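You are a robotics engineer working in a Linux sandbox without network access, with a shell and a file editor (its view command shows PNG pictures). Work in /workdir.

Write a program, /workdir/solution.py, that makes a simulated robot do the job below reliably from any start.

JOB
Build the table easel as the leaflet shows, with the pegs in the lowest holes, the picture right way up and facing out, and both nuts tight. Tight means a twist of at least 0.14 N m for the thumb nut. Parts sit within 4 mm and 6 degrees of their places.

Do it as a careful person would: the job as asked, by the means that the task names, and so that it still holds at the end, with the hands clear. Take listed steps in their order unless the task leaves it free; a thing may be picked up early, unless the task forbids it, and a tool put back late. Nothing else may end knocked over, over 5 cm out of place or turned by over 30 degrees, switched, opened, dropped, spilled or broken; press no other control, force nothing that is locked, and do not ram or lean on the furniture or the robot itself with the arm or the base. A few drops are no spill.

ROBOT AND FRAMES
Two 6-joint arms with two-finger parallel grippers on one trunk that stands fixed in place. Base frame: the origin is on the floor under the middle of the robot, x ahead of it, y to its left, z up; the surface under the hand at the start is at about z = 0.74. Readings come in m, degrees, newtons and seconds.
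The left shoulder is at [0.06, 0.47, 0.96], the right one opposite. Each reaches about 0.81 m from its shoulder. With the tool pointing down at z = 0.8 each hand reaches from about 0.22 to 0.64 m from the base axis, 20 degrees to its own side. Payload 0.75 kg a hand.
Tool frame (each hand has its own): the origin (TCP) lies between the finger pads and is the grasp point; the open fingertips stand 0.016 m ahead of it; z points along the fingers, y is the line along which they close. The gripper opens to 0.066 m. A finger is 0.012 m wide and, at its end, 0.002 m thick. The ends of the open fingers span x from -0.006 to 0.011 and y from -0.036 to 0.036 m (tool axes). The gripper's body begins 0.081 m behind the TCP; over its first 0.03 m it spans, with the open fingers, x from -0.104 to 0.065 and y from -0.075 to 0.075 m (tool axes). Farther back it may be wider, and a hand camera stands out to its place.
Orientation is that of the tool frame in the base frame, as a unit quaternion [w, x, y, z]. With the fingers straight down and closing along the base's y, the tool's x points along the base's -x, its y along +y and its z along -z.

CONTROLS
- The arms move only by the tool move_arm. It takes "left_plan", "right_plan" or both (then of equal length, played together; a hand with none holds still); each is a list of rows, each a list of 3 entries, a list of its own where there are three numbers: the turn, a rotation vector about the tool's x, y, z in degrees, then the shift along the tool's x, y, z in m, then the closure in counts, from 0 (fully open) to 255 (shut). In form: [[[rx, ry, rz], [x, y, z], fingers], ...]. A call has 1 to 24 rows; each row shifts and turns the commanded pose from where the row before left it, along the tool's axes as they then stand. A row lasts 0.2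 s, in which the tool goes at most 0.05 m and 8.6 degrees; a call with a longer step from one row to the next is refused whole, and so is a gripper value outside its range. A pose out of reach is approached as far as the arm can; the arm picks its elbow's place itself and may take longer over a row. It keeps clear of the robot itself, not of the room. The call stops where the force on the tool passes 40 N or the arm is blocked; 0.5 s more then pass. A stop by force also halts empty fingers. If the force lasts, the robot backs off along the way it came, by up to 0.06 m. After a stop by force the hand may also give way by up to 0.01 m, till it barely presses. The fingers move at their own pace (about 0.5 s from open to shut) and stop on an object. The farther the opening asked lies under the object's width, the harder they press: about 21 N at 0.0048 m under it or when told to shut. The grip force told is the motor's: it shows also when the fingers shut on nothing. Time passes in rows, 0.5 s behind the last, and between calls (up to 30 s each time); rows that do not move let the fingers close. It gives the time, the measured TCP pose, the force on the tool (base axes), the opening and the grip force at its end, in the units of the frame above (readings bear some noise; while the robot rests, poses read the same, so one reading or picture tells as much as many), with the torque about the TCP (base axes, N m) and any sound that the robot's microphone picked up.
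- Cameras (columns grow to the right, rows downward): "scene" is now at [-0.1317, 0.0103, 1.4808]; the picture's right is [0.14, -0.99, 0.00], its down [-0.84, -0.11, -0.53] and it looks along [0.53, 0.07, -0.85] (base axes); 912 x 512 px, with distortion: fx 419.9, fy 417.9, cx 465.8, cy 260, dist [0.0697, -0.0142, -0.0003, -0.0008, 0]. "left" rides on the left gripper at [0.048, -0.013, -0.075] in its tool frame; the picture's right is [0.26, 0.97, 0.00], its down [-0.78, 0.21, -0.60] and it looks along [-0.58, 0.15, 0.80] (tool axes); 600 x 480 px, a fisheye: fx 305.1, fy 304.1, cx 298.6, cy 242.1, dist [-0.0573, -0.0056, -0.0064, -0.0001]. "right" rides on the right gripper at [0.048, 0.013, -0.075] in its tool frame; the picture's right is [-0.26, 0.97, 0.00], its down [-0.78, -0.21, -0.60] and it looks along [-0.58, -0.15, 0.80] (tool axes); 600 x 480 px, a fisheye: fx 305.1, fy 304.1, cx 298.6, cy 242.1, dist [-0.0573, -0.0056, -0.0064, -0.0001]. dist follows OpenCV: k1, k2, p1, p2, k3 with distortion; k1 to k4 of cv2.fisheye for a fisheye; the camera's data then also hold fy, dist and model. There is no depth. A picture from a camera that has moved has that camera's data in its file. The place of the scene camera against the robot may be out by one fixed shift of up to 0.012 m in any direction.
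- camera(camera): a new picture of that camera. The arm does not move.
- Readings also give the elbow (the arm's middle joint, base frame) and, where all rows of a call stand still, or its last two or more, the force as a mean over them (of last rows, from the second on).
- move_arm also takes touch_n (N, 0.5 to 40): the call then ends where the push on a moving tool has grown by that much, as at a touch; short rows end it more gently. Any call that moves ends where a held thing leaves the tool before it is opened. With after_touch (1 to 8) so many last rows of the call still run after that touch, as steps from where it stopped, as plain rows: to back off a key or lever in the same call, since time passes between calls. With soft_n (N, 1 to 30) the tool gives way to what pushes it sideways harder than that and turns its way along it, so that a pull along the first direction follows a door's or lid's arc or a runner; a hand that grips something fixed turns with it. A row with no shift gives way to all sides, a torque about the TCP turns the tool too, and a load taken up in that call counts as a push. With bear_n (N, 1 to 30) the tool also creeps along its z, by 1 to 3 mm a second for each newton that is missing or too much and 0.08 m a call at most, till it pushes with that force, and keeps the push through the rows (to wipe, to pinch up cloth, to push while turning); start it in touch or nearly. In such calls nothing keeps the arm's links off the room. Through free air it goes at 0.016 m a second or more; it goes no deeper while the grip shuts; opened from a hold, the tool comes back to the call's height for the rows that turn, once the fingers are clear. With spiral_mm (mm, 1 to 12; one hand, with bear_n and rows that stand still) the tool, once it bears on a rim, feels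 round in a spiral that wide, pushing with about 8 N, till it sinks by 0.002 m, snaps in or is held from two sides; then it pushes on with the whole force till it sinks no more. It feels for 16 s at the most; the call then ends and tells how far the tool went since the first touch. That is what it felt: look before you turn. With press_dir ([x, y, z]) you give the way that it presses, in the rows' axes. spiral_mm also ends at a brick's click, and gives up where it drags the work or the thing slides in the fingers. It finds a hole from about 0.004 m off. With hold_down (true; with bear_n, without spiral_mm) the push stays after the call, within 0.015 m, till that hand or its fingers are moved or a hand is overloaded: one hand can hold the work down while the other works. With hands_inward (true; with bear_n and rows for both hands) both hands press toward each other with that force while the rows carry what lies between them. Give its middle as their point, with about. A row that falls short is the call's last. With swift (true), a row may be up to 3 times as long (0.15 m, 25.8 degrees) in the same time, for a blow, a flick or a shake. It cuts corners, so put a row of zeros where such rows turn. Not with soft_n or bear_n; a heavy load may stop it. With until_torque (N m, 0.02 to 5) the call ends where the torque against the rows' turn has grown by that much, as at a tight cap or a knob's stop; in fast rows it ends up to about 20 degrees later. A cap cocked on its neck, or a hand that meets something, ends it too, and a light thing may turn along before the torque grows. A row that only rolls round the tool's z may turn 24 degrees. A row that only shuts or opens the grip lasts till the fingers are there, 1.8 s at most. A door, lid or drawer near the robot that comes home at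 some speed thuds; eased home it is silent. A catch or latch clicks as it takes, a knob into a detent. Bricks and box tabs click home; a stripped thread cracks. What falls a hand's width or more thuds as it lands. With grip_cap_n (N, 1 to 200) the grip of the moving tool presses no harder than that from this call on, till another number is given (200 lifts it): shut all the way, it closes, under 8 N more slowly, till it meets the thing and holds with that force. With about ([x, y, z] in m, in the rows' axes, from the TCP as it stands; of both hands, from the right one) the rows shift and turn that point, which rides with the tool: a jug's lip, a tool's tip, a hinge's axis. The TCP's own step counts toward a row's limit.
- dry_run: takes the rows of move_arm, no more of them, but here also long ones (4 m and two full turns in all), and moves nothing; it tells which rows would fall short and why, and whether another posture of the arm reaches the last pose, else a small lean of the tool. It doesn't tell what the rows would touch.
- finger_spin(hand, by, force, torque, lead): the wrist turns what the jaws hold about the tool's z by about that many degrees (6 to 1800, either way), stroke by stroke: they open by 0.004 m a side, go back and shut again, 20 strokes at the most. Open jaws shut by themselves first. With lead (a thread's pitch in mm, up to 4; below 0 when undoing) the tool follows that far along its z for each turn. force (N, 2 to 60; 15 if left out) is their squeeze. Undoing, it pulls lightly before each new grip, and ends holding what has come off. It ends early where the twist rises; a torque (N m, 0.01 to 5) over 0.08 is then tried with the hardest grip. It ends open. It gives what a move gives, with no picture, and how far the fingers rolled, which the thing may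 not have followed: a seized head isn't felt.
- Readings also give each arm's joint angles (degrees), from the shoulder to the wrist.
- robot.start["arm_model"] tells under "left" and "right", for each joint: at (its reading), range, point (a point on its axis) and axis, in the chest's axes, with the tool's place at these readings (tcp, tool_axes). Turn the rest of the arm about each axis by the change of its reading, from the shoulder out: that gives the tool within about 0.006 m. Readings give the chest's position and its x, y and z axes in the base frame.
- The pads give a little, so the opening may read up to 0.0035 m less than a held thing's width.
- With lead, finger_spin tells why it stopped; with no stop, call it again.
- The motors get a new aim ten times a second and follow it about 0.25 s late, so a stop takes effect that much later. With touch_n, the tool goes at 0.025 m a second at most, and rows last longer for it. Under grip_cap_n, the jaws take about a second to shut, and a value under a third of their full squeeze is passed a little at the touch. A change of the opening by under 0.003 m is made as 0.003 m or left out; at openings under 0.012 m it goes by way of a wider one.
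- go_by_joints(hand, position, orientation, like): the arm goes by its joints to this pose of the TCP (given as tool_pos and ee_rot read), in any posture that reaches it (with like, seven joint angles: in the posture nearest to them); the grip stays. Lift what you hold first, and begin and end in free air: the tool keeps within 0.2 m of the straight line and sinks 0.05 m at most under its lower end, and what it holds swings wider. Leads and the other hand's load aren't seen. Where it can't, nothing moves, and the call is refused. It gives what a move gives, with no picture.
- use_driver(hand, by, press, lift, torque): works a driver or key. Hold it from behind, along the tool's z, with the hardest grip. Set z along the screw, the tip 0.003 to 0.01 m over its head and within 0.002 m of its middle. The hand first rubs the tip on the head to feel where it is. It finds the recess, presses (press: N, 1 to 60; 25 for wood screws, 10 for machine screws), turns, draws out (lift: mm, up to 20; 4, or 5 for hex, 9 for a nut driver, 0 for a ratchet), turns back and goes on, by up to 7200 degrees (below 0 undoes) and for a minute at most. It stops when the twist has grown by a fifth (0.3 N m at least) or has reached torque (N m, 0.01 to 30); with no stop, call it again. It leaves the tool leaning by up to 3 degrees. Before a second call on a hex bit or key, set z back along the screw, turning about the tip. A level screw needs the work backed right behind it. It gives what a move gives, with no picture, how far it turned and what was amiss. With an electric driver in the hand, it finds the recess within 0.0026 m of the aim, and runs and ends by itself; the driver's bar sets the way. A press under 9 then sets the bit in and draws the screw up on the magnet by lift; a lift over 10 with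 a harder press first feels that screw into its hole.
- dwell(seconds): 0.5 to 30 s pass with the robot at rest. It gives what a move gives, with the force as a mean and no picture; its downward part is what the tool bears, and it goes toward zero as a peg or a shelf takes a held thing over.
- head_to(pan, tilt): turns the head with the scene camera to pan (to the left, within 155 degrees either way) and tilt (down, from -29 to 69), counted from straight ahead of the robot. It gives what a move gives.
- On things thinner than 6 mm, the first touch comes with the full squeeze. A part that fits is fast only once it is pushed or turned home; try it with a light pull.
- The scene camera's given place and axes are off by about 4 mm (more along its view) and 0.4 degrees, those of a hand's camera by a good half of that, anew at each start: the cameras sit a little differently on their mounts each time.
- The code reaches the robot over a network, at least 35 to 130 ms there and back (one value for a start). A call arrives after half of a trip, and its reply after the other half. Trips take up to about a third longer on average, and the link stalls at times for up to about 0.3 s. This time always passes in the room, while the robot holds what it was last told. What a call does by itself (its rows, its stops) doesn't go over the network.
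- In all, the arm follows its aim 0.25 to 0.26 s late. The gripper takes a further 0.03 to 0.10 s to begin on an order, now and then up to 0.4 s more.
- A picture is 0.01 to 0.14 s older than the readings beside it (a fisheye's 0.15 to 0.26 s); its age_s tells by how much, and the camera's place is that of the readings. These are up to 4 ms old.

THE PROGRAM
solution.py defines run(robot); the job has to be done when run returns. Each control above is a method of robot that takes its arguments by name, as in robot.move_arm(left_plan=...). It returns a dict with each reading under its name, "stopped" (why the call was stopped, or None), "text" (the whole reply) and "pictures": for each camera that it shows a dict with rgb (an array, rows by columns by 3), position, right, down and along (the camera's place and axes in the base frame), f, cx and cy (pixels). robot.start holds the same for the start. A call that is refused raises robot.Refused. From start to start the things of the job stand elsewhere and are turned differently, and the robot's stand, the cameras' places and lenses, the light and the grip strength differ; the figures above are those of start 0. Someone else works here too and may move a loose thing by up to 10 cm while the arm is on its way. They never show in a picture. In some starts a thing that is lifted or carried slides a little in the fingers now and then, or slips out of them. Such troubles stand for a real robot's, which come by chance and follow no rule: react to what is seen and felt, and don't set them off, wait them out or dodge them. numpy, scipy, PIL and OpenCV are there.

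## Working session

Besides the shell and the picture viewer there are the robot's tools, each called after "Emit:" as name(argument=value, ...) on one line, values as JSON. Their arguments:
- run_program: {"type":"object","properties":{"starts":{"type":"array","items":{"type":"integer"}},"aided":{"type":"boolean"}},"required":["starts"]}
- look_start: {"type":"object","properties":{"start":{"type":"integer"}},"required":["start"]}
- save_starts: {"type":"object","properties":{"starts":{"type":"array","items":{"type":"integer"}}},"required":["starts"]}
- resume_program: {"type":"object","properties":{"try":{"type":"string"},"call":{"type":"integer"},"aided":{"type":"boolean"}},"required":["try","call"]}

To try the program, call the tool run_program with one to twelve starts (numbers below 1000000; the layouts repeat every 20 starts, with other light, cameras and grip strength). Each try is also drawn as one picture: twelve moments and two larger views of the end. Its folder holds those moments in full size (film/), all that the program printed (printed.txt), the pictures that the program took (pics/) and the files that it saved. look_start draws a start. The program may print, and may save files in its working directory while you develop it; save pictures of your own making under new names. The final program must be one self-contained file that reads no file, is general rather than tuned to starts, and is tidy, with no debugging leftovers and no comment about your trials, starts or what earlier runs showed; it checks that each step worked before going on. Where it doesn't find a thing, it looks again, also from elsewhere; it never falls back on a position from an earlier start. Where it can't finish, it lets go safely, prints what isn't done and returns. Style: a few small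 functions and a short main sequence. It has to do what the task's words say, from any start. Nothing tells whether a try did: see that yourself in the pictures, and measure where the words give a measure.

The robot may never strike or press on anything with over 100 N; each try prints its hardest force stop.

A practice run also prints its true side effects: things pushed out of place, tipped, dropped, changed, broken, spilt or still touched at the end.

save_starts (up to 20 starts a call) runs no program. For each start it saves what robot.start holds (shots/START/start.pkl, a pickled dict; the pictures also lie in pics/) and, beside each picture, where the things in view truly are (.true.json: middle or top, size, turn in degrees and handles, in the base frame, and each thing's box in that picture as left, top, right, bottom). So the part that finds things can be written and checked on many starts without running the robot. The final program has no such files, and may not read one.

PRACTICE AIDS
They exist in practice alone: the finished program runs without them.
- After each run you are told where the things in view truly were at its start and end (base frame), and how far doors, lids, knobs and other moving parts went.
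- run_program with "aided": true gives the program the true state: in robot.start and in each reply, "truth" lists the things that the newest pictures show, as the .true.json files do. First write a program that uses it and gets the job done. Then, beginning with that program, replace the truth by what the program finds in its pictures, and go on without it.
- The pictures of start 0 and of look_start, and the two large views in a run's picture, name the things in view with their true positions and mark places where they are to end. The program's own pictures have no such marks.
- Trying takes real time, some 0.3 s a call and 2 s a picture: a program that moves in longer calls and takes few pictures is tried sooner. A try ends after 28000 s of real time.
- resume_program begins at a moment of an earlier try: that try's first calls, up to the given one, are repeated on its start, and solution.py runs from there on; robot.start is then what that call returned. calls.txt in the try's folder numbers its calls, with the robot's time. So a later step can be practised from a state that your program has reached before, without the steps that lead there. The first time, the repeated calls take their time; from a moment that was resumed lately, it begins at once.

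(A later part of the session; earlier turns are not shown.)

```bash
cd /workdir; ls; wc -l src/* dev/*.py; cat src/a_geo.py src/b_shapes.py
```

```text
dev
layouts.txt
pics
runs
shots
solution.py
src
start0
v
   99 src/a_geo.py
   93 src/b_shapes.py
  201 src/c_see.py
  186 src/d_move.py
   77 src/e_world.py
   74 src/f_find.py
   30 dev/base.py
    6 dev/build.py
   93 dev/cal.py
    9 dev/cal2.py
    8 dev/cal3.py
   18 dev/dbg.py
   12 dev/f1.py
   19 dev/f2.py
   25 dev/f3.py
   15 dev/f4.py
    8 dev/f5.py
    8 dev/g1.py
   39 dev/g2.py
    6 dev/g3.py
   59 dev/hooks.py
   17 dev/k2.py
   21 dev/k3.py
   16 dev/k4.py
   16 dev/kcal.py
   40 dev/kin.py
    4 dev/lib.py
   33 dev/mv.py
    5 dev/s1.py
   10 dev/t1.py
   45 dev/t2.py
   49 dev/tools.py
   79 dev/vis0.py
   26 dev/x1.py
   54 dev/x2.py
   20 dev/x3.py
   28 dev/x4.py
   20 dev/x5.py
   16 dev/x6.py
   20 dev/x7.py
 1604 total
"""Builds the table easel with two arms.

Lengths are in mm and angles in degrees. Every part, link and camera is a Frame whose pose is
refined by matching its model's edges to the pictures; this also calibrates the arms.
"""
from functools import cached_property
from itertools import product

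import cv2
import numpy as np
from scipy.spatial import ConvexHull
from scipy.spatial.transform import Rotation

inv, norm = np.linalg.inv, np.linalg.norm
X, Y, Z = np.eye(3)
RAD = np.pi / 180
rng = np.random.default_rng(0)


class Trouble(Exception):
    """A step did not work."""


# ---------------------------------------------------------------- geometry

def pose(shift=(0, 0, 0), spin=(0, 0, 0)):
    T = np.eye(4)
    T[:3, :3] = cv2.Rodrigues(np.asarray(spin, float) * RAD)[0]
    T[:3, 3] = shift
    return T


def turn(spin):
    return pose(spin=spin)


def spin_of(T):
    return Rotation.from_matrix(T[:3, :3]).as_rotvec() / RAD


def at(T, points):
    return np.asarray(points, float) @ T[:3, :3].T + T[:3, 3]


def unit(v):
    return v / norm(v, axis=-1, keepdims=True)


def aimed(origin, z, y):
    """The pose at origin with this z axis and a y axis as near as can be to the given one."""
    T = pose(origin)
    z = unit(np.asarray(z, float))
    x = unit(np.cross(y, z))
    T[:3, :3] = np.c_[x, np.cross(z, x), z]
    return T


def line(A, B, pace):
    """Poses on the straight way from A to B, at most pace mm (or half as many degrees) apart."""
    spin, shift = spin_of(inv(A) @ B), B[:3, 3] - A[:3, 3]
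    n = int(max(norm(shift), 2 * norm(spin)) / pace) + 1
    return [pose(shift * k / n) @ A @ turn(spin * k / n) for k in range(1, n + 1)]


# ---------------------------------------------------------------- kinematics

LINKS = [((0, 0, 0), Z), ((0, 0, 0), Y), ((59.55, 0, 300), Y), ((0, 0, 300), Z), ((0, 0, 0), Y), ((0, 0, 199.7), Z)]
LOW, HIGH = np.array([[-120, -60, 8, -168, 10, -168], [120, 66, 150, 168, 121, 168]], float)


def chain(shoulder, q):
    """The poses of an arm's six links; the last is the tool."""
    poses = [shoulder]
    for (offset, axis), angle in zip(LINKS, q):
        poses.append(poses[-1] @ pose(offset, axis * angle))
    return poses[1:]


def jacobian(poses, point):
    """How a point of the tool moves with each joint."""
    axes = np.array([T[:3, :3] @ axis for T, (_, axis) in zip(poses, LINKS)])
    return np.cross(axes, [point - T[:3, 3] for T in poses]).T * RAD


def inverse(T):
    """Joint angles (elbow up, wrist unflipped) for a tool pose in the shoulder's frame, or None."""
    (upper, _), (fore, _), (hand, _) = LINKS[2], LINKS[3], LINKS[5]
    wrist, a, b = T[:3, 3] - hand[2] * T[:3, 2], norm(upper), fore[2]
    cosine = (wrist @ wrist - a * a - b * b) / (2 * a * b)
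    if abs(cosine) > 1:
        return None
    bend, crank = np.arccos(cosine), np.arctan2(upper[0], upper[2])
    lean = np.arctan2(np.hypot(*wrist[:2]), wrist[2]) - np.arctan2(b * np.sin(bend), a + b * cosine)
    q = np.array([np.arctan2(wrist[1], wrist[0]), lean - crank, bend + crank]) / RAD
    R = (turn(Z * q[0]) @ turn(Y * (q[1] + q[2]))).T @ T
    wrist = np.arctan2([R[1, 2], np.hypot(R[0, 2], R[1, 2]), R[2, 1]], [R[0, 2], R[2, 2], -R[2, 0]])
    return np.r_[q, wrist / RAD]


# ---------------------------------------------------------------- shapes

def box(x, y, z):
    return np.array(list(product(x, y, z)), float)


def ring(radius, z, n=24):
    angle = (np.arange(n) + 0.5) * 2 * np.pi / n
    return np.c_[radius * np.cos(angle), radius * np.sin(angle), np.full(n, z)]


def drum(radius, z0, z1, n=24):
    return np.vstack([ring(radius, z0, n), ring(radius, z1, n)])


def square(side, z):
    return ring(side / 2 ** 0.5, z, 4)


def pair(points, y=60):
    return [points + Y * y, points - Y * y]


class Shape:
    """Convex solids and the outlines of their holes, sampled along the edges."""

    def __init__(self, solids, holes=(), spacing=3.0):
        self.solids, edges = [], []
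        for corners in solids:
            hull = ConvexHull(corners)
            self.solids.append(np.unique(hull.equations.round(4), axis=0))
            for f, g in ((f, g) for f, row in enumerate(hull.neighbors) for g in row if g > f):
                ends = corners[np.intersect1d(hull.simplices[f], hull.simplices[g])]
                if hull.equations[f, :3] @ hull.equations[g, :3] < 0.999:
                    edges.append((*ends, *hull.equations[[f, g], :3], 0))
        for rim in holes:
            normal = unit(np.cross(rim[1] - rim[0], rim[2] - rim[1]))
            edges += [(a, b, normal, normal, 1) for a, b in zip(rim, np.roll(rim, 1, 0))]
        samples = []
        for a, b, left, right, hole in edges:
            n = max(1, round(norm(b - a) * (1 + hole) / spacing))
            samples += [(a + (b - a) * (k + 0.5) / n, unit(b - a), left, right, X * hole) for k in range(n)]
        self.points, self.along, self.left, self.right, hole = np.array(samples).transpose(1, 0, 2)
        self.hole = hole[:, 0] > 0
        self.rounded = ((self.left * self.right).sum(1) > 0.8) & ~self.hole
        self.bare = sum((self.points @ s[:, :3].T + s[:, 3]).max(1) < 0.2 for s in self.solids) == 1
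        self.corners = np.vstack(solids)

    def outline(self, eye):
        """Which samples lie on an edge that faces the eye."""
        sight = unit(eye - self.points)
        a, b = (sight * self.left).sum(1), (sight * self.right).sum(1)
        return self.bare & np.where(self.rounded, a * b < 0, np.maximum(a, b) > 0.1 + 0.15 * self.hole)


def finger(side, levels):
    """A piece of a finger from its cross sections (z, x range, y range)."""
    return np.vstack([box(x, np.multiply(y, side), [z]) for z, x, y in levels])


BEAM = pose((16.3, 0, 51.4), Y * 8)
MORTISE_DEPTH, PEG_HOLE, SHOULDER, STUD_TIP = 36.0, 66.8, 250.4, 272.0
BASE = Shape(pair(box((-115, 115), (-10, 10), (0, 29.3)), 100.2)
             + [box((-110, -50), (-90.2, 90.2), (2, 20.7)), box((85.6, 110), (-90.2, 90.2), (4.5, 23.4)),
                at(BEAM, box((-20, 20), (-90.2, 90.2), (-45.5, 0)))],
             [ring(23.4, 20.7) - X * 80] + [at(BEAM, rim) for rim in pair(square(16.9, 0))])
UPRIGHT = Shape([np.vstack([square(16, 0), square(16, 238.4), square(9.6, SHOULDER)]), drum(2.9, SHOULDER, STUD_TIP, 12)],
                [at(pose(Z * (PEG_HOLE + 25 * k), Y * face), ring(3.2, 8, 12)) for k in range(3) for face in (90, -90)])
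PEG = Shape([drum(7.6, 0, 18), drum(2.7, -25, 0, 12)], spacing=2)
LEDGE = Shape([box((-36.8, 16.2), (-105, 105), (0, 16)), box((-36.8, -30.4), (-105, 105), (16, 25))],
              pair(square(17.5, 16)) + pair(square(17.5, 0)[::-1]))
CLAMP = Shape([box((-33, 16), (-85, 85), (0, 13.5)), box((-33, -27), (-85, 85), (-6.5, 0))],
              pair(square(17.5, 13.5)) + pair(square(17.5, 0)[::-1]))
RAIL = Shape([box((-11, 11), (-80, 80), (0, 12))], pair(ring(4.2, 12, 12)) + pair(ring(4.2, 0, 12)[::-1]))
CANVAS = Shape([box((-7.5, 7.5), (-89, 89), (0, 127))])
NUT = Shape([drum(13.9, 5, 15), drum(8.1, 0, 5)], [ring(3.25, 15, 12), ring(3.25, 0, 12)[::-1]], spacing=2)
POT = Shape([np.vstack([ring(21.1, 0), ring(23.3, 46)])])
BOARD = Shape([box((-160, 160), (-400, 400), (-9, 0)), box((37, 53), (265, 365), (0.5, 40))]
              + [box((x - 6, x + 6), (145, 235), (0.5, 12)) for x in (60, -80)]
              + [box((x - 3.8, x + 3.8), (-325, -205), (0.5, 14)) for x in (112.3, 137.7)]
              + [rest - Y * 265 for rest in pair(box((45.7, 74.3), (-6, 6), (0.5, 9)), 35)], spacing=5)
TIP, KNUCKLE = (16.4, (-1.4, 9.1), (0, 0.6)), (-38, (-20.2, 19.7), (5.1, 25.3))
FINGERS = [Shape([finger(side, [TIP, KNUCKLE])]) for side in (1, -1)]
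KNUCKLES = [Shape([finger(side, [KNUCKLE, (-46, (-24, 27), (5, 28)), (-60, (-26, 29), (6, 28))]),
                   finger(side, [(-60, (-18, 20), (5.5, 26)), (-74, (-18, 20), (5.5, 26))])], spacing=8) for side in (1, -1)]
PALM = Shape([box((-24, 27), (-76, 76), (-106, -74)), drum(38, -232, -106, 8),
              np.vstack([box([-90], (-28, 28), [-91]), box([-108], (-28, 28), (-108, -125)),
                         box((-75, -25), (-28, 28), [-142]), box([-25], (-28, 28), [-106])])], spacing=10)
STALK = Shape([box((27, 64), (-11, 11), (-94, -68))], spacing=8)
UPPER_ARM = Shape([box((-30, 60), (-30, 30), (0, 320))], spacing=20)
FOREARM = Shape([box((-28, 28), (-32, 32), (0, 300))], spacing=15)
```

```bash
cd /workdir; cat src/c_see.py
```

```text
# ---------------------------------------------------------------- estimation

class Frame:
    """A pose relative to a parent. All frames share one vector of errors and its covariance."""
    every, error, cov = [], np.zeros(0), np.zeros((0, 0))

    def __init__(self, parent, nominal, sigma=0, shape=None):
        self.slot, self.shape = slice(len(Frame.error), len(Frame.error) + 6), shape
        Frame.every.append(self)
        Frame.error, Frame.cov = np.pad(Frame.error, (0, 6)), np.pad(Frame.cov, (0, 6))
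        self.put(parent, nominal, sigma)

    def put(self, parent, nominal, sigma):
        self.parent, self.nominal = parent, nominal
        self.forget(0, sigma)

    def forget(self, kept, sigma):
        """Keeps only this share of what is known about the frame's error."""
        Frame.error[self.slot] *= kept
        Frame.cov[self.slot] *= kept
        Frame.cov[:, self.slot] *= kept
        self.loosen(np.multiply(sigma, (1 - kept ** 2) ** 0.5))

    def loosen(self, sigma):
        Frame.cov[self.slot, self.slot] += np.diag(np.ones(6) * np.square(sigma))

    @property
    def offset(self):
        return pose(*Frame.error[self.slot].reshape(2, 3))

    @property
    def T(self):
        return (self.parent.T if self.parent else np.eye(4)) @ self.nominal @ self.offset

    def lever(self):
        """The frame's shift (at the world's origin) and spin for a unit of each error."""
        lever = self.parent.lever() if self.parent else np.zeros((6, len(Frame.error)))
        R, origin = self.T[:3, :3], self.T[:3, 3]
        lever[:, self.slot] = np.block([[R, np.cross(origin, R.T).T * RAD], [np.zeros((3, 3)), R]])
        return lever


def planes(placed):
    """The faces of (shape, pose) pairs in the world, and where each solid's faces begin."""
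    solids = [faces @ inv(T) for shape, T in placed for faces in shape.solids]
    return np.vstack(solids).astype(np.float32), np.cumsum([0] + [len(s) for s in solids[:-1]])


def hidden(points, eye, faces, starts):
    """Which points have a solid between them and the eye."""
    a = (faces @ np.r_[eye, 1] + 0.4)[:, None].astype(np.float32)
    b = faces[:, :3] @ points.T.astype(np.float32) + faces[:, 3:] + 0.4
    crossing = a / (a - b + 1e-9)
    enter = np.maximum.reduceat(np.where(a > 0, np.where(b < 0, crossing, 2), 0), starts)
    leave = np.minimum.reduceat(np.where((a <= 0) & (b > 0), crossing, 1), starts)
    return (enter < leave).any(0)


def camera_pose(picture):
    return aimed(np.multiply(picture["position"], 1000), picture["along"], picture["down"])


class View:
    """A picture, with the camera that took it and the robot's links that may block it."""

    def __init__(self, picture, eye, blockers):
        self.picture, self.eye, self.blockers, self.fixed = picture, eye, blockers, None
        self.size, self.maps = np.array(picture["rgb"].shape[1::-1]), {}

    @cached_property
    def image(self):
        return cv2.GaussianBlur((self.picture["rgb"].astype(np.float32) / 255) ** 1.8, (0, 0), 0.7)

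    def fix(self):
        """Keeps the view usable after the arms have moved."""
        self.fixed = self.eye.T, [(link.shape, link.T) for link in self.blockers]
        return self

    @property
    def T(self):
        return self.fixed[0] if self.fixed else self.eye.T

    def project(self, points):
        p, (x, y, z) = self.picture, np.moveaxis(at(inv(self.T), points), -1, 0)
        d, r = p["dist"], np.hypot(x, y) + 1e-9
        angle = np.minimum(np.arctan2(r, z), 1.3)
        if p.get("model") == "fisheye":
            scale = angle * np.polyval([*d[::-1], 1], angle ** 2) / r
        else:
            scale = np.tan(angle) * np.polyval([d[4], d[1], d[0], 1], np.tan(angle) ** 2) / r
        return np.stack([p["f"] * x * scale + p["cx"], p["fy"] * y * scale + p["cy"]], -1)

    def shows(self, points, others):
        """Which points are in the picture and not hidden by the robot or the other (shape, pose) pairs."""
        pixels, T = self.project(points), self.T
        ok = ((pixels > 4) & (pixels < self.size - 5)).all(1) & (unit(points - T[:3, 3]) @ T[:3, 2] > 0.55)
        links = self.fixed[1] if self.fixed else [(link.shape, link.T) for link in self.blockers]
        ok[ok] = ~hidden(points[ok], T[:3, 3], *planes(links + others))
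        return ok

    def edges(self, bodies, scene):
        """For each body in view, the indices of its visible edge samples."""
        others, found = [(body.shape, body.T) for body in scene], {}
        facing = [np.flatnonzero(body.shape.outline(at(inv(body.T), self.T[:3, 3]))) for body in bodies]
        shown = self.shows(np.vstack([at(b.T, b.shape.points[k]) for b, k in zip(bodies, facing)]), others)
        for body, k, ok in zip(bodies, facing, np.split(shown, np.cumsum([len(k) for k in facing]))):
            if ok.sum() > 4:
                found[body] = k[ok]
        return found

    def predict(self, body, k):
        """Pixels of edge samples, the edges' normals, and how the pixels move with the errors."""
        T = body.T
        points = at(T, body.shape.points[k])
        pixels = self.project(points)
        slope = np.stack([self.project(points + 0.01 * axis) - pixels for axis in (X, Y, Z)], 2) * 100
        normals = unit(np.einsum("nij,nj->ni", slope, body.shape.along[k] @ T[:3, :3].T))[:, ::-1] * (1, -1)
        lever = body.lever() - (0 if self.fixed else self.eye.lever())
        return pixels, normals, np.concatenate([slope, np.cross(points[:, None], slope) * RAD], 2), lever

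    def nearest_edges(self, pixels, normals, reach):
        """How far along each normal the nearest clear edge lies, and how clear it is (0 to 1)."""
        across, colours = np.arange(-reach - 1.5, reach + 2)[:, None] * normals[:, None], 0
        for aside in (-1.2, 0, 1.2):
            spots = ((pixels + aside * normals[:, ::-1] * (1, -1))[:, None] + across).astype(np.float32)
            colours = colours + cv2.remap(self.image, spots, None, cv2.INTER_LINEAR, borderMode=cv2.BORDER_REPLICATE) / 3
        rise = norm(np.diff(colours, axis=1), axis=2)
        a, b, c = rise[:, :-2], rise[:, 1:-1], rise[:, 2:]
        offset = np.arange(-reach, reach + 1) + np.clip(0.5 * (a - c) / np.minimum(a - 2 * b + c, -1e-6), -0.5, 0.5)
        clear = np.where((b >= a) & (b > c) & (b > 0.012), b / (b + 0.04), 0)
        best = np.arange(len(pixels)), (clear * np.exp(-(offset / reach) ** 2)).argmax(1)
        return offset[best], clear[best]

    def edge_strength(self, pixels, normals, blur):
        """How much stronger the edges across these normals are at these pixels than around them."""
        if blur not in self.maps:
            gx, gy = (cv2.Sobel(self.image, -1, *order) / 8 for order in ((1, 0), (0, 1)))
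            rises = [norm(gx * np.cos(a) + gy * np.sin(a), axis=2) for a in np.arange(8, dtype=np.float32) * np.pi / 8]
            smooth = [cv2.GaussianBlur(rise / (rise + 0.03), (0, 0), blur) for rise in rises]
            self.maps[blur] = np.stack([m - cv2.blur(m, (int(5 * blur) * 2 + 1,) * 2) for m in smooth])
        direction = np.rint(np.arctan2(normals[..., 1], normals[..., 0]) / np.pi * 8).astype(int) % 8
        u, v = np.moveaxis(np.rint(pixels).astype(int).clip(0, self.size - 1), -1, 0)
        return self.maps[blur][direction, v, u]


def search(views, bodies, scene):
    """Sets the errors to the random draw that best lays the bodies' edges on those in the pictures."""
    prior, basis = Frame.error.copy(), None
    for blur in (6, 3.5, 2, 1.2, 1.2):
        samples = []
        for view in views:
            found = view.edges(bodies, scene)
            share = 350 / len(views) / max(1, sum(map(len, found.values())))
            for body, k in found.items():
                pixels, normals, slope, lever = view.predict(body, rng.permutation(k)[:int(len(k) * share) + 1])
                samples.append((view, pixels, normals, slope @ lever))
        if not samples:
            return
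        if basis is None:
            variance, axes = np.linalg.eigh(Frame.cov)
            root, motion = axes * np.sqrt(variance.clip(0)), np.vstack([s[3] for s in samples])
            _, spread, axes = np.linalg.svd(np.vstack(motion @ root) / len(motion) ** 0.5, full_matrices=False)
            if spread[0] < 1.2:
                return
            basis, spread = root @ axes[spread > 0.4].T, spread[spread > 0.4]
            draws, best = np.zeros((1, len(spread))), 0
        if blur > 2 and blur > spread[0]:
            continue
        jitter = 1.1 if len(draws) == 1 else np.minimum(0.4, 1.3 * blur / spread) * rng.uniform(0.2, 1, (2000, 1))
        noise = rng.normal(size=(8000 if len(draws) == 1 else 2000, len(spread))) * jitter
        draws = np.vstack([draws, draws[rng.integers(len(draws), size=len(noise))] + noise])
        score = sum(view.edge_strength(pixels + np.tensordot(draws - best, motion @ basis, (1, 2)), normals, blur).sum(1)
                    for view, pixels, normals, motion in samples)
        draws = draws[np.argsort(0.004 * score.max() * (draws ** 2).sum(1) - score)[:20]]
        best = draws[0]
        Frame.error = prior + basis @ best


def fit(views, bodies, scene):
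    """Updates all frames from the pictures. Gives each body's share of matched edges and their number."""
    prior = Frame.error.copy()
    search(views, bodies, scene)
    for reach in (4, 3, 2, 2):
        info, pull, tally = 0 * Frame.cov, 0 * prior, {body: np.zeros(2) for body in bodies}
        for view in views:
            for body, k in view.edges(bodies, scene).items():
                pixels, normals, slope, lever = view.predict(body, k)
                miss, clear = view.nearest_edges(pixels, normals, reach)
                matched = (abs(miss) < reach / 2) & (clear > 0)
                tally[body] += matched.sum(), len(k)
                weight = clear / (1 + (3 * miss / reach) ** 2) * (matched.mean() > 0.3)
                weight *= min(1, 30 / (weight.sum() + 1e-9)) / (reach / 4) ** 2
                rows = np.einsum("ni,nij->nj", normals, slope)
                info += lever.T @ (rows.T * weight @ rows) @ lever
                pull += lever.T @ (rows.T @ (weight * miss))
        cov = np.linalg.solve(np.eye(len(prior)) + Frame.cov @ info, Frame.cov)
        Frame.error = prior + cov @ (pull + info @ (Frame.error - prior))
    Frame.cov = (cov + cov.T) / 2
    return {body: (hits / max(n, 1), n) for body, (hits, n) in tally.items()}
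```

```bash
cd /workdir; cat src/d_move.py
```

```text
# ---------------------------------------------------------------- the arms

WOBBLE = (0.6, 0.6, 0.6, 0.12, 0.12, 0.12)
SWING = np.array([9, 9, 7, 4, 5, 3])
OPEN = 66.0


class Obstacles:
    """A snapshot of (shape, pose) pairs to keep clear of."""

    def __init__(self, placed):
        self.faces, self.starts = planes(placed)
        self.points = np.vstack([at(T, shape.points[::2]) for shape, T in placed]).astype(np.float32)

    def gap(self, placed):
        """The least distance to these (shape, pose) pairs, up to 30 mm."""
        points = np.vstack([at(T, shape.points[::2]) for shape, T in placed]).astype(np.float32)
        near = self.points[((self.points > points.min(0) - 30) & (self.points < points.max(0) + 30)).all(1)]
        return min(np.maximum.reduceat(faces[:, :3] @ spots.T + faces[:, 3:], starts).min(initial=30)
                   for spots, (faces, starts) in ((points, (self.faces, self.starts)), (near, planes(placed))))


def slack(q):
    """How many degrees the joints are from their limits and the palm from the forearm."""
    return min((q - LOW).min(), (HIGH - q).min(), HIGH[4] + 25 * np.cos(q[5] * RAD) - q[4])


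class Arm:
    def __init__(self, cell, name, side):
        self.cell, self.name, self.side = cell, name, side
        self.mount = pose((60, 470 * side, 960))
        self.links = [Frame(None, self.mount, (5, 5, 2, 0.1, 0.1, 0))]
        for (_, axis), sigma, shape in zip(LINKS, (1.5, 0.8, 0.8, 4, 2, 2), (None, UPPER_ARM, FOREARM, None, None, None)):
            self.links.append(Frame(self.links[-1], pose(), np.r_[0, 0, 0, axis * sigma], shape))
        self.hand = Frame(self.links[-1], pose(), WOBBLE, PALM)
        self.jaws = [Frame(self.hand, pose(), 0, shape) for shape in FINGERS + KNUCKLES]
        self.bulk = [self.links[2], self.links[3], self.hand] + self.jaws
        self.q, self.held, self.opening, self.trim = np.zeros(6), None, OPEN, np.zeros((2, 6))
        self.read(cell.robot.start)
        self.aim = self.hand.T
        seat = inv(self.aim) @ camera_pose(cell.robot.start["pictures"][name])
        self.eye = Frame(self.hand, seat, (2.5, 2.5, 2.5, 0.25, 0.25, 0.25))
        self.stalk = Frame(self.hand, pose(Y * seat[1, 3]), 0, STALK)

    def read(self, reply):
        """Takes over the readings; the tool's position refines the rounded joint angles."""
        q = np.delete(reply[self.name + "_joint angles"], 2) * np.where([1, 0, 0, 1, 0, 1], -self.side, 1)
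        poses = chain(self.mount, q)
        J, miss = jacobian(poses, poses[-1][:3, 3]), np.multiply(reply[self.name + "_tool_pos"], 1000) - poses[-1][:3, 3]
        q = q + J.T @ np.linalg.solve(J @ J.T + 20 * np.eye(3), miss)
        self.hand.forget(np.exp(-norm(q - self.q) / 40), WOBBLE)
        self.q, self.width = q, reply[self.name + "_grip_width"] * 1000
        self.squeeze = reply[self.name + "_grip_force"]
        for link, (offset, axis), angle in zip(self.links[1:], LINKS, q):
            link.nominal = pose(offset, axis * angle)
        for jaw, side in zip(self.jaws, (1, -1, 1, -1)):
            jaw.nominal = pose(Y * side * self.width / 2)

    @property
    def bias(self):
        """What the joints' true angles have over their readings."""
        return np.array([Frame.error[link.slot][3:].sum() for link in self.links[1:]])

    def solve(self, T):
        """The joint readings at which the tool truly has this pose, or None."""
        q = inverse(inv(self.links[0].T) @ T @ inv(self.hand.offset))
        return None if q is None or slack(q - self.bias) < 0 else q - self.bias

    def tool(self, q):
        return chain(self.links[0].T, q + self.bias)[-1] @ self.hand.offset

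    def body(self, q, width=None, load=None):
        """The (shape, pose) pairs of the forearm and hand at these readings, with a load given in the tool's frame."""
        poses = chain(self.links[0].T, q + self.bias)
        T, half = poses[-1] @ self.hand.offset, (self.width if width is None else width) / 2
        placed = [(FOREARM, poses[2]), (PALM, T), (STALK, T @ self.stalk.nominal)]
        placed += [(jaw.shape, T @ pose(Y * side * half)) for jaw, side in zip(self.jaws, (1, -1, 1, -1))]
        return placed + ([(load[0], T @ load[1])] if load else [])

    @property
    def load(self):
        return self.held and (self.held.shape, inv(self.hand.T) @ self.held.T)

    def lead(self, q, way):
        """How far the aim has to lie ahead of joints that move this way, for their sag and friction."""
        poses = chain(pose(), q * (0, 1, 1, 1, 1, 1))
        weight = 0.008 * poses[2][0, 3] + 0.011 * at(poses[5], -Z * 140)[0]
        sag = np.array([0, -0.21 * weight, -0.3, 0, 0, 0])
        friction = np.array([0.18, 0.35 + 0.12 * abs(weight), 0.3, 0.2, 0.25, 0.2])
        return sag + self.trim[0] + way * (friction + self.trim[1])

    def rows_to(self, q, way):
        """Rows that bring the aim there; they are rounded as the robot rounds them."""
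        goal, rows = chain(self.mount, q + self.lead(q, way))[-1], []
        step = inv(self.aim) @ goal
        for left in range(int(max(norm(step[:3, 3]) / 45, norm(spin_of(step)) / 8)) + 1, 0, -1):
            step = inv(self.aim) @ goal
            spin, shift = (spin_of(step) / left).round(2), (step[:3, 3] / left).round(1)
            self.aim = self.aim @ pose(shift, spin)
            rows.append([spin.tolist(), (shift / 1000).tolist(), self.closure])
        return rows

    @property
    def closure(self):
        return int(np.clip(round(255 * (1 - self.opening / OPEN)), 0, 255))

    def send(self, rows, **options):
        for first in range(0, len(rows), 24):
            reply = self.cell.note(self.cell.robot.move_arm(**{self.name + "_plan": rows[first:first + 24]}, **options))
            if reply["stopped"] or "now the measured" in reply["text"]:
                self.aim = chain(self.mount, self.q)[-1]
                raise Trouble(f"the {self.name} arm was stopped: {reply['stopped']}")

    def drive(self, path, learn=False):
        """Follows joint waypoints, one for each row. With learn, the way is free and the miss trims the lead."""
        rows, last, way = [], self.q, np.zeros(6)
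        for q in path:
            moving = abs(q - last) * SWING > 0.3
            new = np.where(moving, np.sign(q - last), way)
            if len(path) > 1 and new[1] != way[1]:
                rows += self.rows_to(last, new)
            last, way = np.where(moving, q, last), new
            rows += self.rows_to(last, way)
        self.send(rows)
        if learn:
            miss = np.clip(last - self.q, -0.6, 0.6) * 0.2
            self.trim = np.clip(self.trim * 0.97 + [miss * abs(way), miss * way], -0.8, 0.8)

    def slide(self, T, pace=8, learn=False):
        """Moves the tool on a straight line."""
        path = [self.solve(P) for P in line(self.hand.T, T, pace)]
        if any(q is None for q in path):
            raise Trouble(f"the {self.name} arm does not reach")
        self.drive(path, learn)

    def settle(self, T, point=(0, 0, 0), within=1.0, tries=6):
        """Moves the tool through free air till this point of it is where the pose would have it."""
        for _ in range(tries):
            if norm(at(self.hand.T, point) - at(T, point)) < within and norm(spin_of(inv(T) @ self.hand.T)) < 0.5 + within / 2:
                return
            self.slide(T, learn=True)

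    def rest(self):
        """Takes the strain off the joints, so that they do not creep."""
        self.send(self.rows_to(self.q, np.zeros(6)))

    def grip(self, opening, force=200):
        self.opening = opening
        self.send([[[0, 0, 0], [0, 0, 0], self.closure]], grip_cap_n=force)

    def route(self, goal):
        """Joint waypoints of a free way to the goal, from two random trees."""
        obstacles, load = self.cell.obstacles(self, self.held), self.load
        ends = [(q, obstacles.gap(self.body(q, load=load))) for q in (self.q, goal)]

        def free(a, b):
            for q in rng.permutation(np.linspace(a, b, int(norm((b - a) * SWING) / 14) + 2)[1:]):
                margin = min([16] + [gap - 2 + norm((q - end) * SWING) / 12 for end, gap in ends])
                if slack(q) < min(0, slack(self.q)) or obstacles.gap(self.body(q, load=load)) < margin:
                    return False
            return True

        trees, path = ([[self.q]], [[goal]]), [self.q, goal] if free(self.q, goal) else None
        for attempt in range(0 if path else 600):
            own, other = trees[attempt % 2], trees[1 - attempt % 2]
            stem = own[rng.integers(len(own))]
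            q = stem[-1] + rng.random() * 0.5 * (other[0][0] - stem[-1]) + rng.normal((0, -40, -20, 0, 0, 0), 70) / SWING
            if free(stem[-1], q):
                own.append(stem + [q])
                twig = min(other, key=lambda t: norm((t[-1] - q) * SWING))
                if free(q, twig[-1]):
                    path = (own[-1] + twig[::-1])[::-1 if attempt % 2 else 1]
                    break
        if not path:
            raise Trouble(f"no free way for the {self.name} arm")
        for k in range(len(path) - 2, 0, -1):
            if free(path[k - 1], path[k + 1]):
                del path[k]
        return path

    def travel(self, goal):
        path, pace = self.route(goal), 22 if self.held else 32
        self.drive([q for a, b in zip(path, path[1:]) for q in np.linspace(a, b, int(norm((b - a) * SWING) / pace) + 2)[1:]])
        self.drive([goal], learn=True)
```

```bash
cd /workdir; cat src/e_world.py src/f_find.py
```

```text
# ---------------------------------------------------------------- the work place

PLATFORM = Shape([box((-200, 188), (-700, 700), (600, 836))] + pair(drum(85, 836, 930, 8) + X * 60, 470), spacing=25)
SURROUNDINGS = Shape([box((-200, 600), (-900, 700), (-60, -9)), box((205, 315), (-255, -115), (-9, 18)),
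                      box((-200, 200), (-900, -470), (-9, 60)),
                      np.vstack([box((180, 450), (-50, 520), [-9]), box((235, 450), (-50, 520), [265])])], spacing=25)
SNUG = (0.6, 0.6, 0.2, 0.2, 0.2, 0.3)


class Cell:
    """The robot and what it knows of the things before it."""

    def __init__(self, robot):
        self.robot, self.lenses = robot, robot.start["pictures"]
        self.left, self.right = self.arms = Arm(self, "left", 1), Arm(self, "right", -1)
        self.head = Frame(None, camera_pose(self.lenses["scene"]), (6, 6, 6, 0.35, 0.35, 0.35))
        self.platform = Frame(None, pose(), 0, PLATFORM)
        self.board = board = Frame(None, pose((420, 0, 749)), (70, 50, 1, 0, 0, 2), BOARD)
        self.base = Frame(board, pose(X * 30), SNUG, BASE)
        self.uprights = [Frame(board, pose((125, y, 20), -Y * 90), 0.3, UPRIGHT) for y in (165, 215)]
        self.pegs = [Frame(board, pose((35.5, y, 27.8), -Y * 94), (0.4, 0.4, 0.6, 1, 1.5, 0), PEG) for y in (287, 343)]
        self.clamp = Frame(board, pose((-3.5, -265, 9.5)), SNUG, CLAMP)
        self.canvas = Frame(board, pose((125, -265, 0)), SNUG, CANVAS)
        self.scene = [board, self.base, self.clamp, self.canvas] + self.uprights + self.pegs
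        self.ledge, self.rail, self.pot, *self.nuts = [Frame(board, pose(), 0, s) for s in (LEDGE, RAIL, POT, NUT, NUT)]

    def note(self, reply):
        for arm in self.arms:
            arm.read(reply)
        return reply

    def other(self, arm):
        return self.right if arm is self.left else self.left

    def obstacles(self, arm, *ignored):
        """What this arm has to keep clear of; with no arm, only the things."""
        things = self.scene + [self.platform] + (self.other(arm).bulk + [self.other(arm).stalk] if arm else [])
        return Obstacles([(t.shape, t.T) for t in things if t not in ignored] + [(SURROUNDINGS, self.board.T)])

    def view(self, arm=None):
        """A new picture from an arm's camera or from the head."""
        name = arm.name if arm else "scene"
        picture = self.robot.camera(camera=name)["pictures"][name]
        blockers = self.left.bulk + self.right.bulk + [a.stalk for a in self.arms if a is not arm] + [self.platform]
        return View(picture, arm.eye if arm else self.head, blockers)

    def look(self, arms, *first):
        """Takes pictures with these arms; fits the named bodies one by one, then all the others."""
        for arm in arms:
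            arm.rest()
        views, seen = [self.view(arm) for arm in arms], {}
        for bodies in first + ([b for b in self.scene if not any(b in group for group in first)],):
            seen.update(fit(views, bodies, self.scene))
        self.views = [view.fix() for view in views]
        return seen

    def viewpoints(self, arm, point, distances, obstacles, margin, count):
        """Free postures from which the arm's camera has the point in the clear part of its picture."""
        seat, found = inv(arm.hand.T) @ arm.eye.T, []
        sight = inv(aimed(seat[:3, 3], (-0.33, -seat[1, 3] / 130, 0.94), Y))
        for _ in range(60 * count):
            back = unit(rng.normal(size=3) * (1, 1, 0.8) + Z * 0.5)
            q = arm.solve(aimed(point + back * rng.uniform(*distances), -back, rng.normal(size=3)) @ sight)
            if back[2] > -0.1 and q is not None and slack(q) > 8 and obstacles.gap(arm.body(q, OPEN)) > margin:
                view = View(self.lenses[arm.name], None, None)
                view.fixed = arm.tool(q) @ seat, [p for p in arm.body(q, OPEN) if p[0] is not STALK] + [(b.shape, b.T) for b in self.other(arm).bulk]
                found.append((q, view))
                if len(found) == count:
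                    break
        return found

    def park(self, arm):
        home = arm.solve(aimed((290, 490 * arm.side, 1010), (0.1, 0, -1), Y))
        if abs(arm.q - home).max() > 4:
            arm.travel(home)


# ---------------------------------------------------------------- finding things

RESTS = {LEDGE: [((0, 0, 0), 0)], RAIL: [((0, 0, 0), 0), ((0, 0, 0), 9), (Y * 90, 11)], POT: [((0, 0, 0), -2)],
         NUT: [((0, 0, 0), -2), (Y * 90, 10)]}


def guesses(cell, part, views, centre, reach):
    """Resting poses round the centre (in the board's frame), the likeliest first."""
    shape, board, found = part.shape, cell.board.T, []
    steps = np.arange(-reach, reach + 1, 5.0)
    spots = np.array([(x, y, 0) for x in steps + centre[0] for y in steps + centre[1] if abs(x) < 190 and abs(y) < 450])
    for spin, height in RESTS[shape]:
        round_ = shape in (POT, NUT) and not np.any(spin)
        for yaw in [0] if round_ else np.arange(0, 360, np.clip(500 / np.ptp(shape.corners, axis=0).max(), 4, 20)):
            T, score = pose(Z * height, Z * yaw) @ turn(spin), 0
            for view in views:
                k = np.flatnonzero(shape.outline(at(inv(board @ pose((*centre[:2], 0)) @ T), view.T[:3, 3])))
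                k = k[np.linspace(0, len(k) - 1, 50).astype(int)]
                points = at(board, at(T, shape.points[k]) + spots[:, None]).astype(np.float32)
                pixels = view.project(points)
                along = view.project(points + shape.along[k] @ (board @ T)[:3, :3].T) - pixels
                score += view.edge_strength(pixels, along[..., ::-1] * (1, -1), 2).mean(1)
            found += [(score[k], pose(spots[k]) @ T) for k in np.argsort(-score)[:40 if round_ else 3]]
    return [T for _, T in sorted(found, key=lambda f: -f[0])]


def locate(cell, part, views, centre, reach):
    """Looks for a part that lies somewhere round the centre and puts it in the scene. True if it is there."""
    if part in cell.scene:
        cell.scene.remove(part)
    obstacles, tried, best = cell.obstacles(None, cell.board), [], (0, None)
    tilt = 14 if part.shape in (POT, NUT) else 3
    for T in guesses(cell, part, views, centre, reach):
        alike = any(norm(at(T, part.shape.corners) - at(old, part.shape.corners), axis=1).max() < 12 for old in tried)
        if len(tried) < 8 and not alike and obstacles.gap([(part.shape, cell.board.T @ pose(Z * 4) @ T)]) > -5:
            tried.append(T)
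            part.put(cell.board, T, (4, 4, 4, tilt, tilt, 4))
            share, count = fit(views, [part], cell.scene + [part])[part]
            if share * count / (count + 25) > best[0]:
                best = share * count / (count + 25), part.nominal @ part.offset
    if best[0] > 0.55:
        part.put(cell.board, best[1], (1.5, 1.5, 1.5, tilt / 3, tilt / 3, 1))
        cell.scene.append(part)
    return best[0] > 0.55


def calibrate(cell, arm):
    """Looks at the board from six unlike postures, which shows the arm's true geometry."""
    been, views = [], []
    for turn_no in range(6):
        point = at(cell.board.T, (0, arm.side * (130, 200, 60, 300, 20, 260)[turn_no], 0))
        choice = cell.viewpoints(arm, point, (330, 380) if turn_no < 2 else (220, 320), cell.obstacles(arm), 29, 25)
        q, _ = max(choice, key=lambda c: min([norm(c[0] - old) for old in been] + [60]) * (c[1].T[2, 2] < -0.4)
                   * sum(map(len, c[1].edges(cell.scene, cell.scene).values())) ** 0.5)
        arm.travel(q)
        been.append(q)
        cell.look([arm], arm.jaws[:2])
        views += cell.views
    return views


def survey(cell):
    fit([cell.view()], cell.scene, cell.scene)
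    for arm in cell.arms:
        cell.park(arm)
    views = {}
    for arm in cell.arms:
        views[arm] = calibrate(cell, arm)
        cell.park(arm)
    head = cell.view()
    fit([head], cell.scene, cell.scene)
    return views, head.fix()
```

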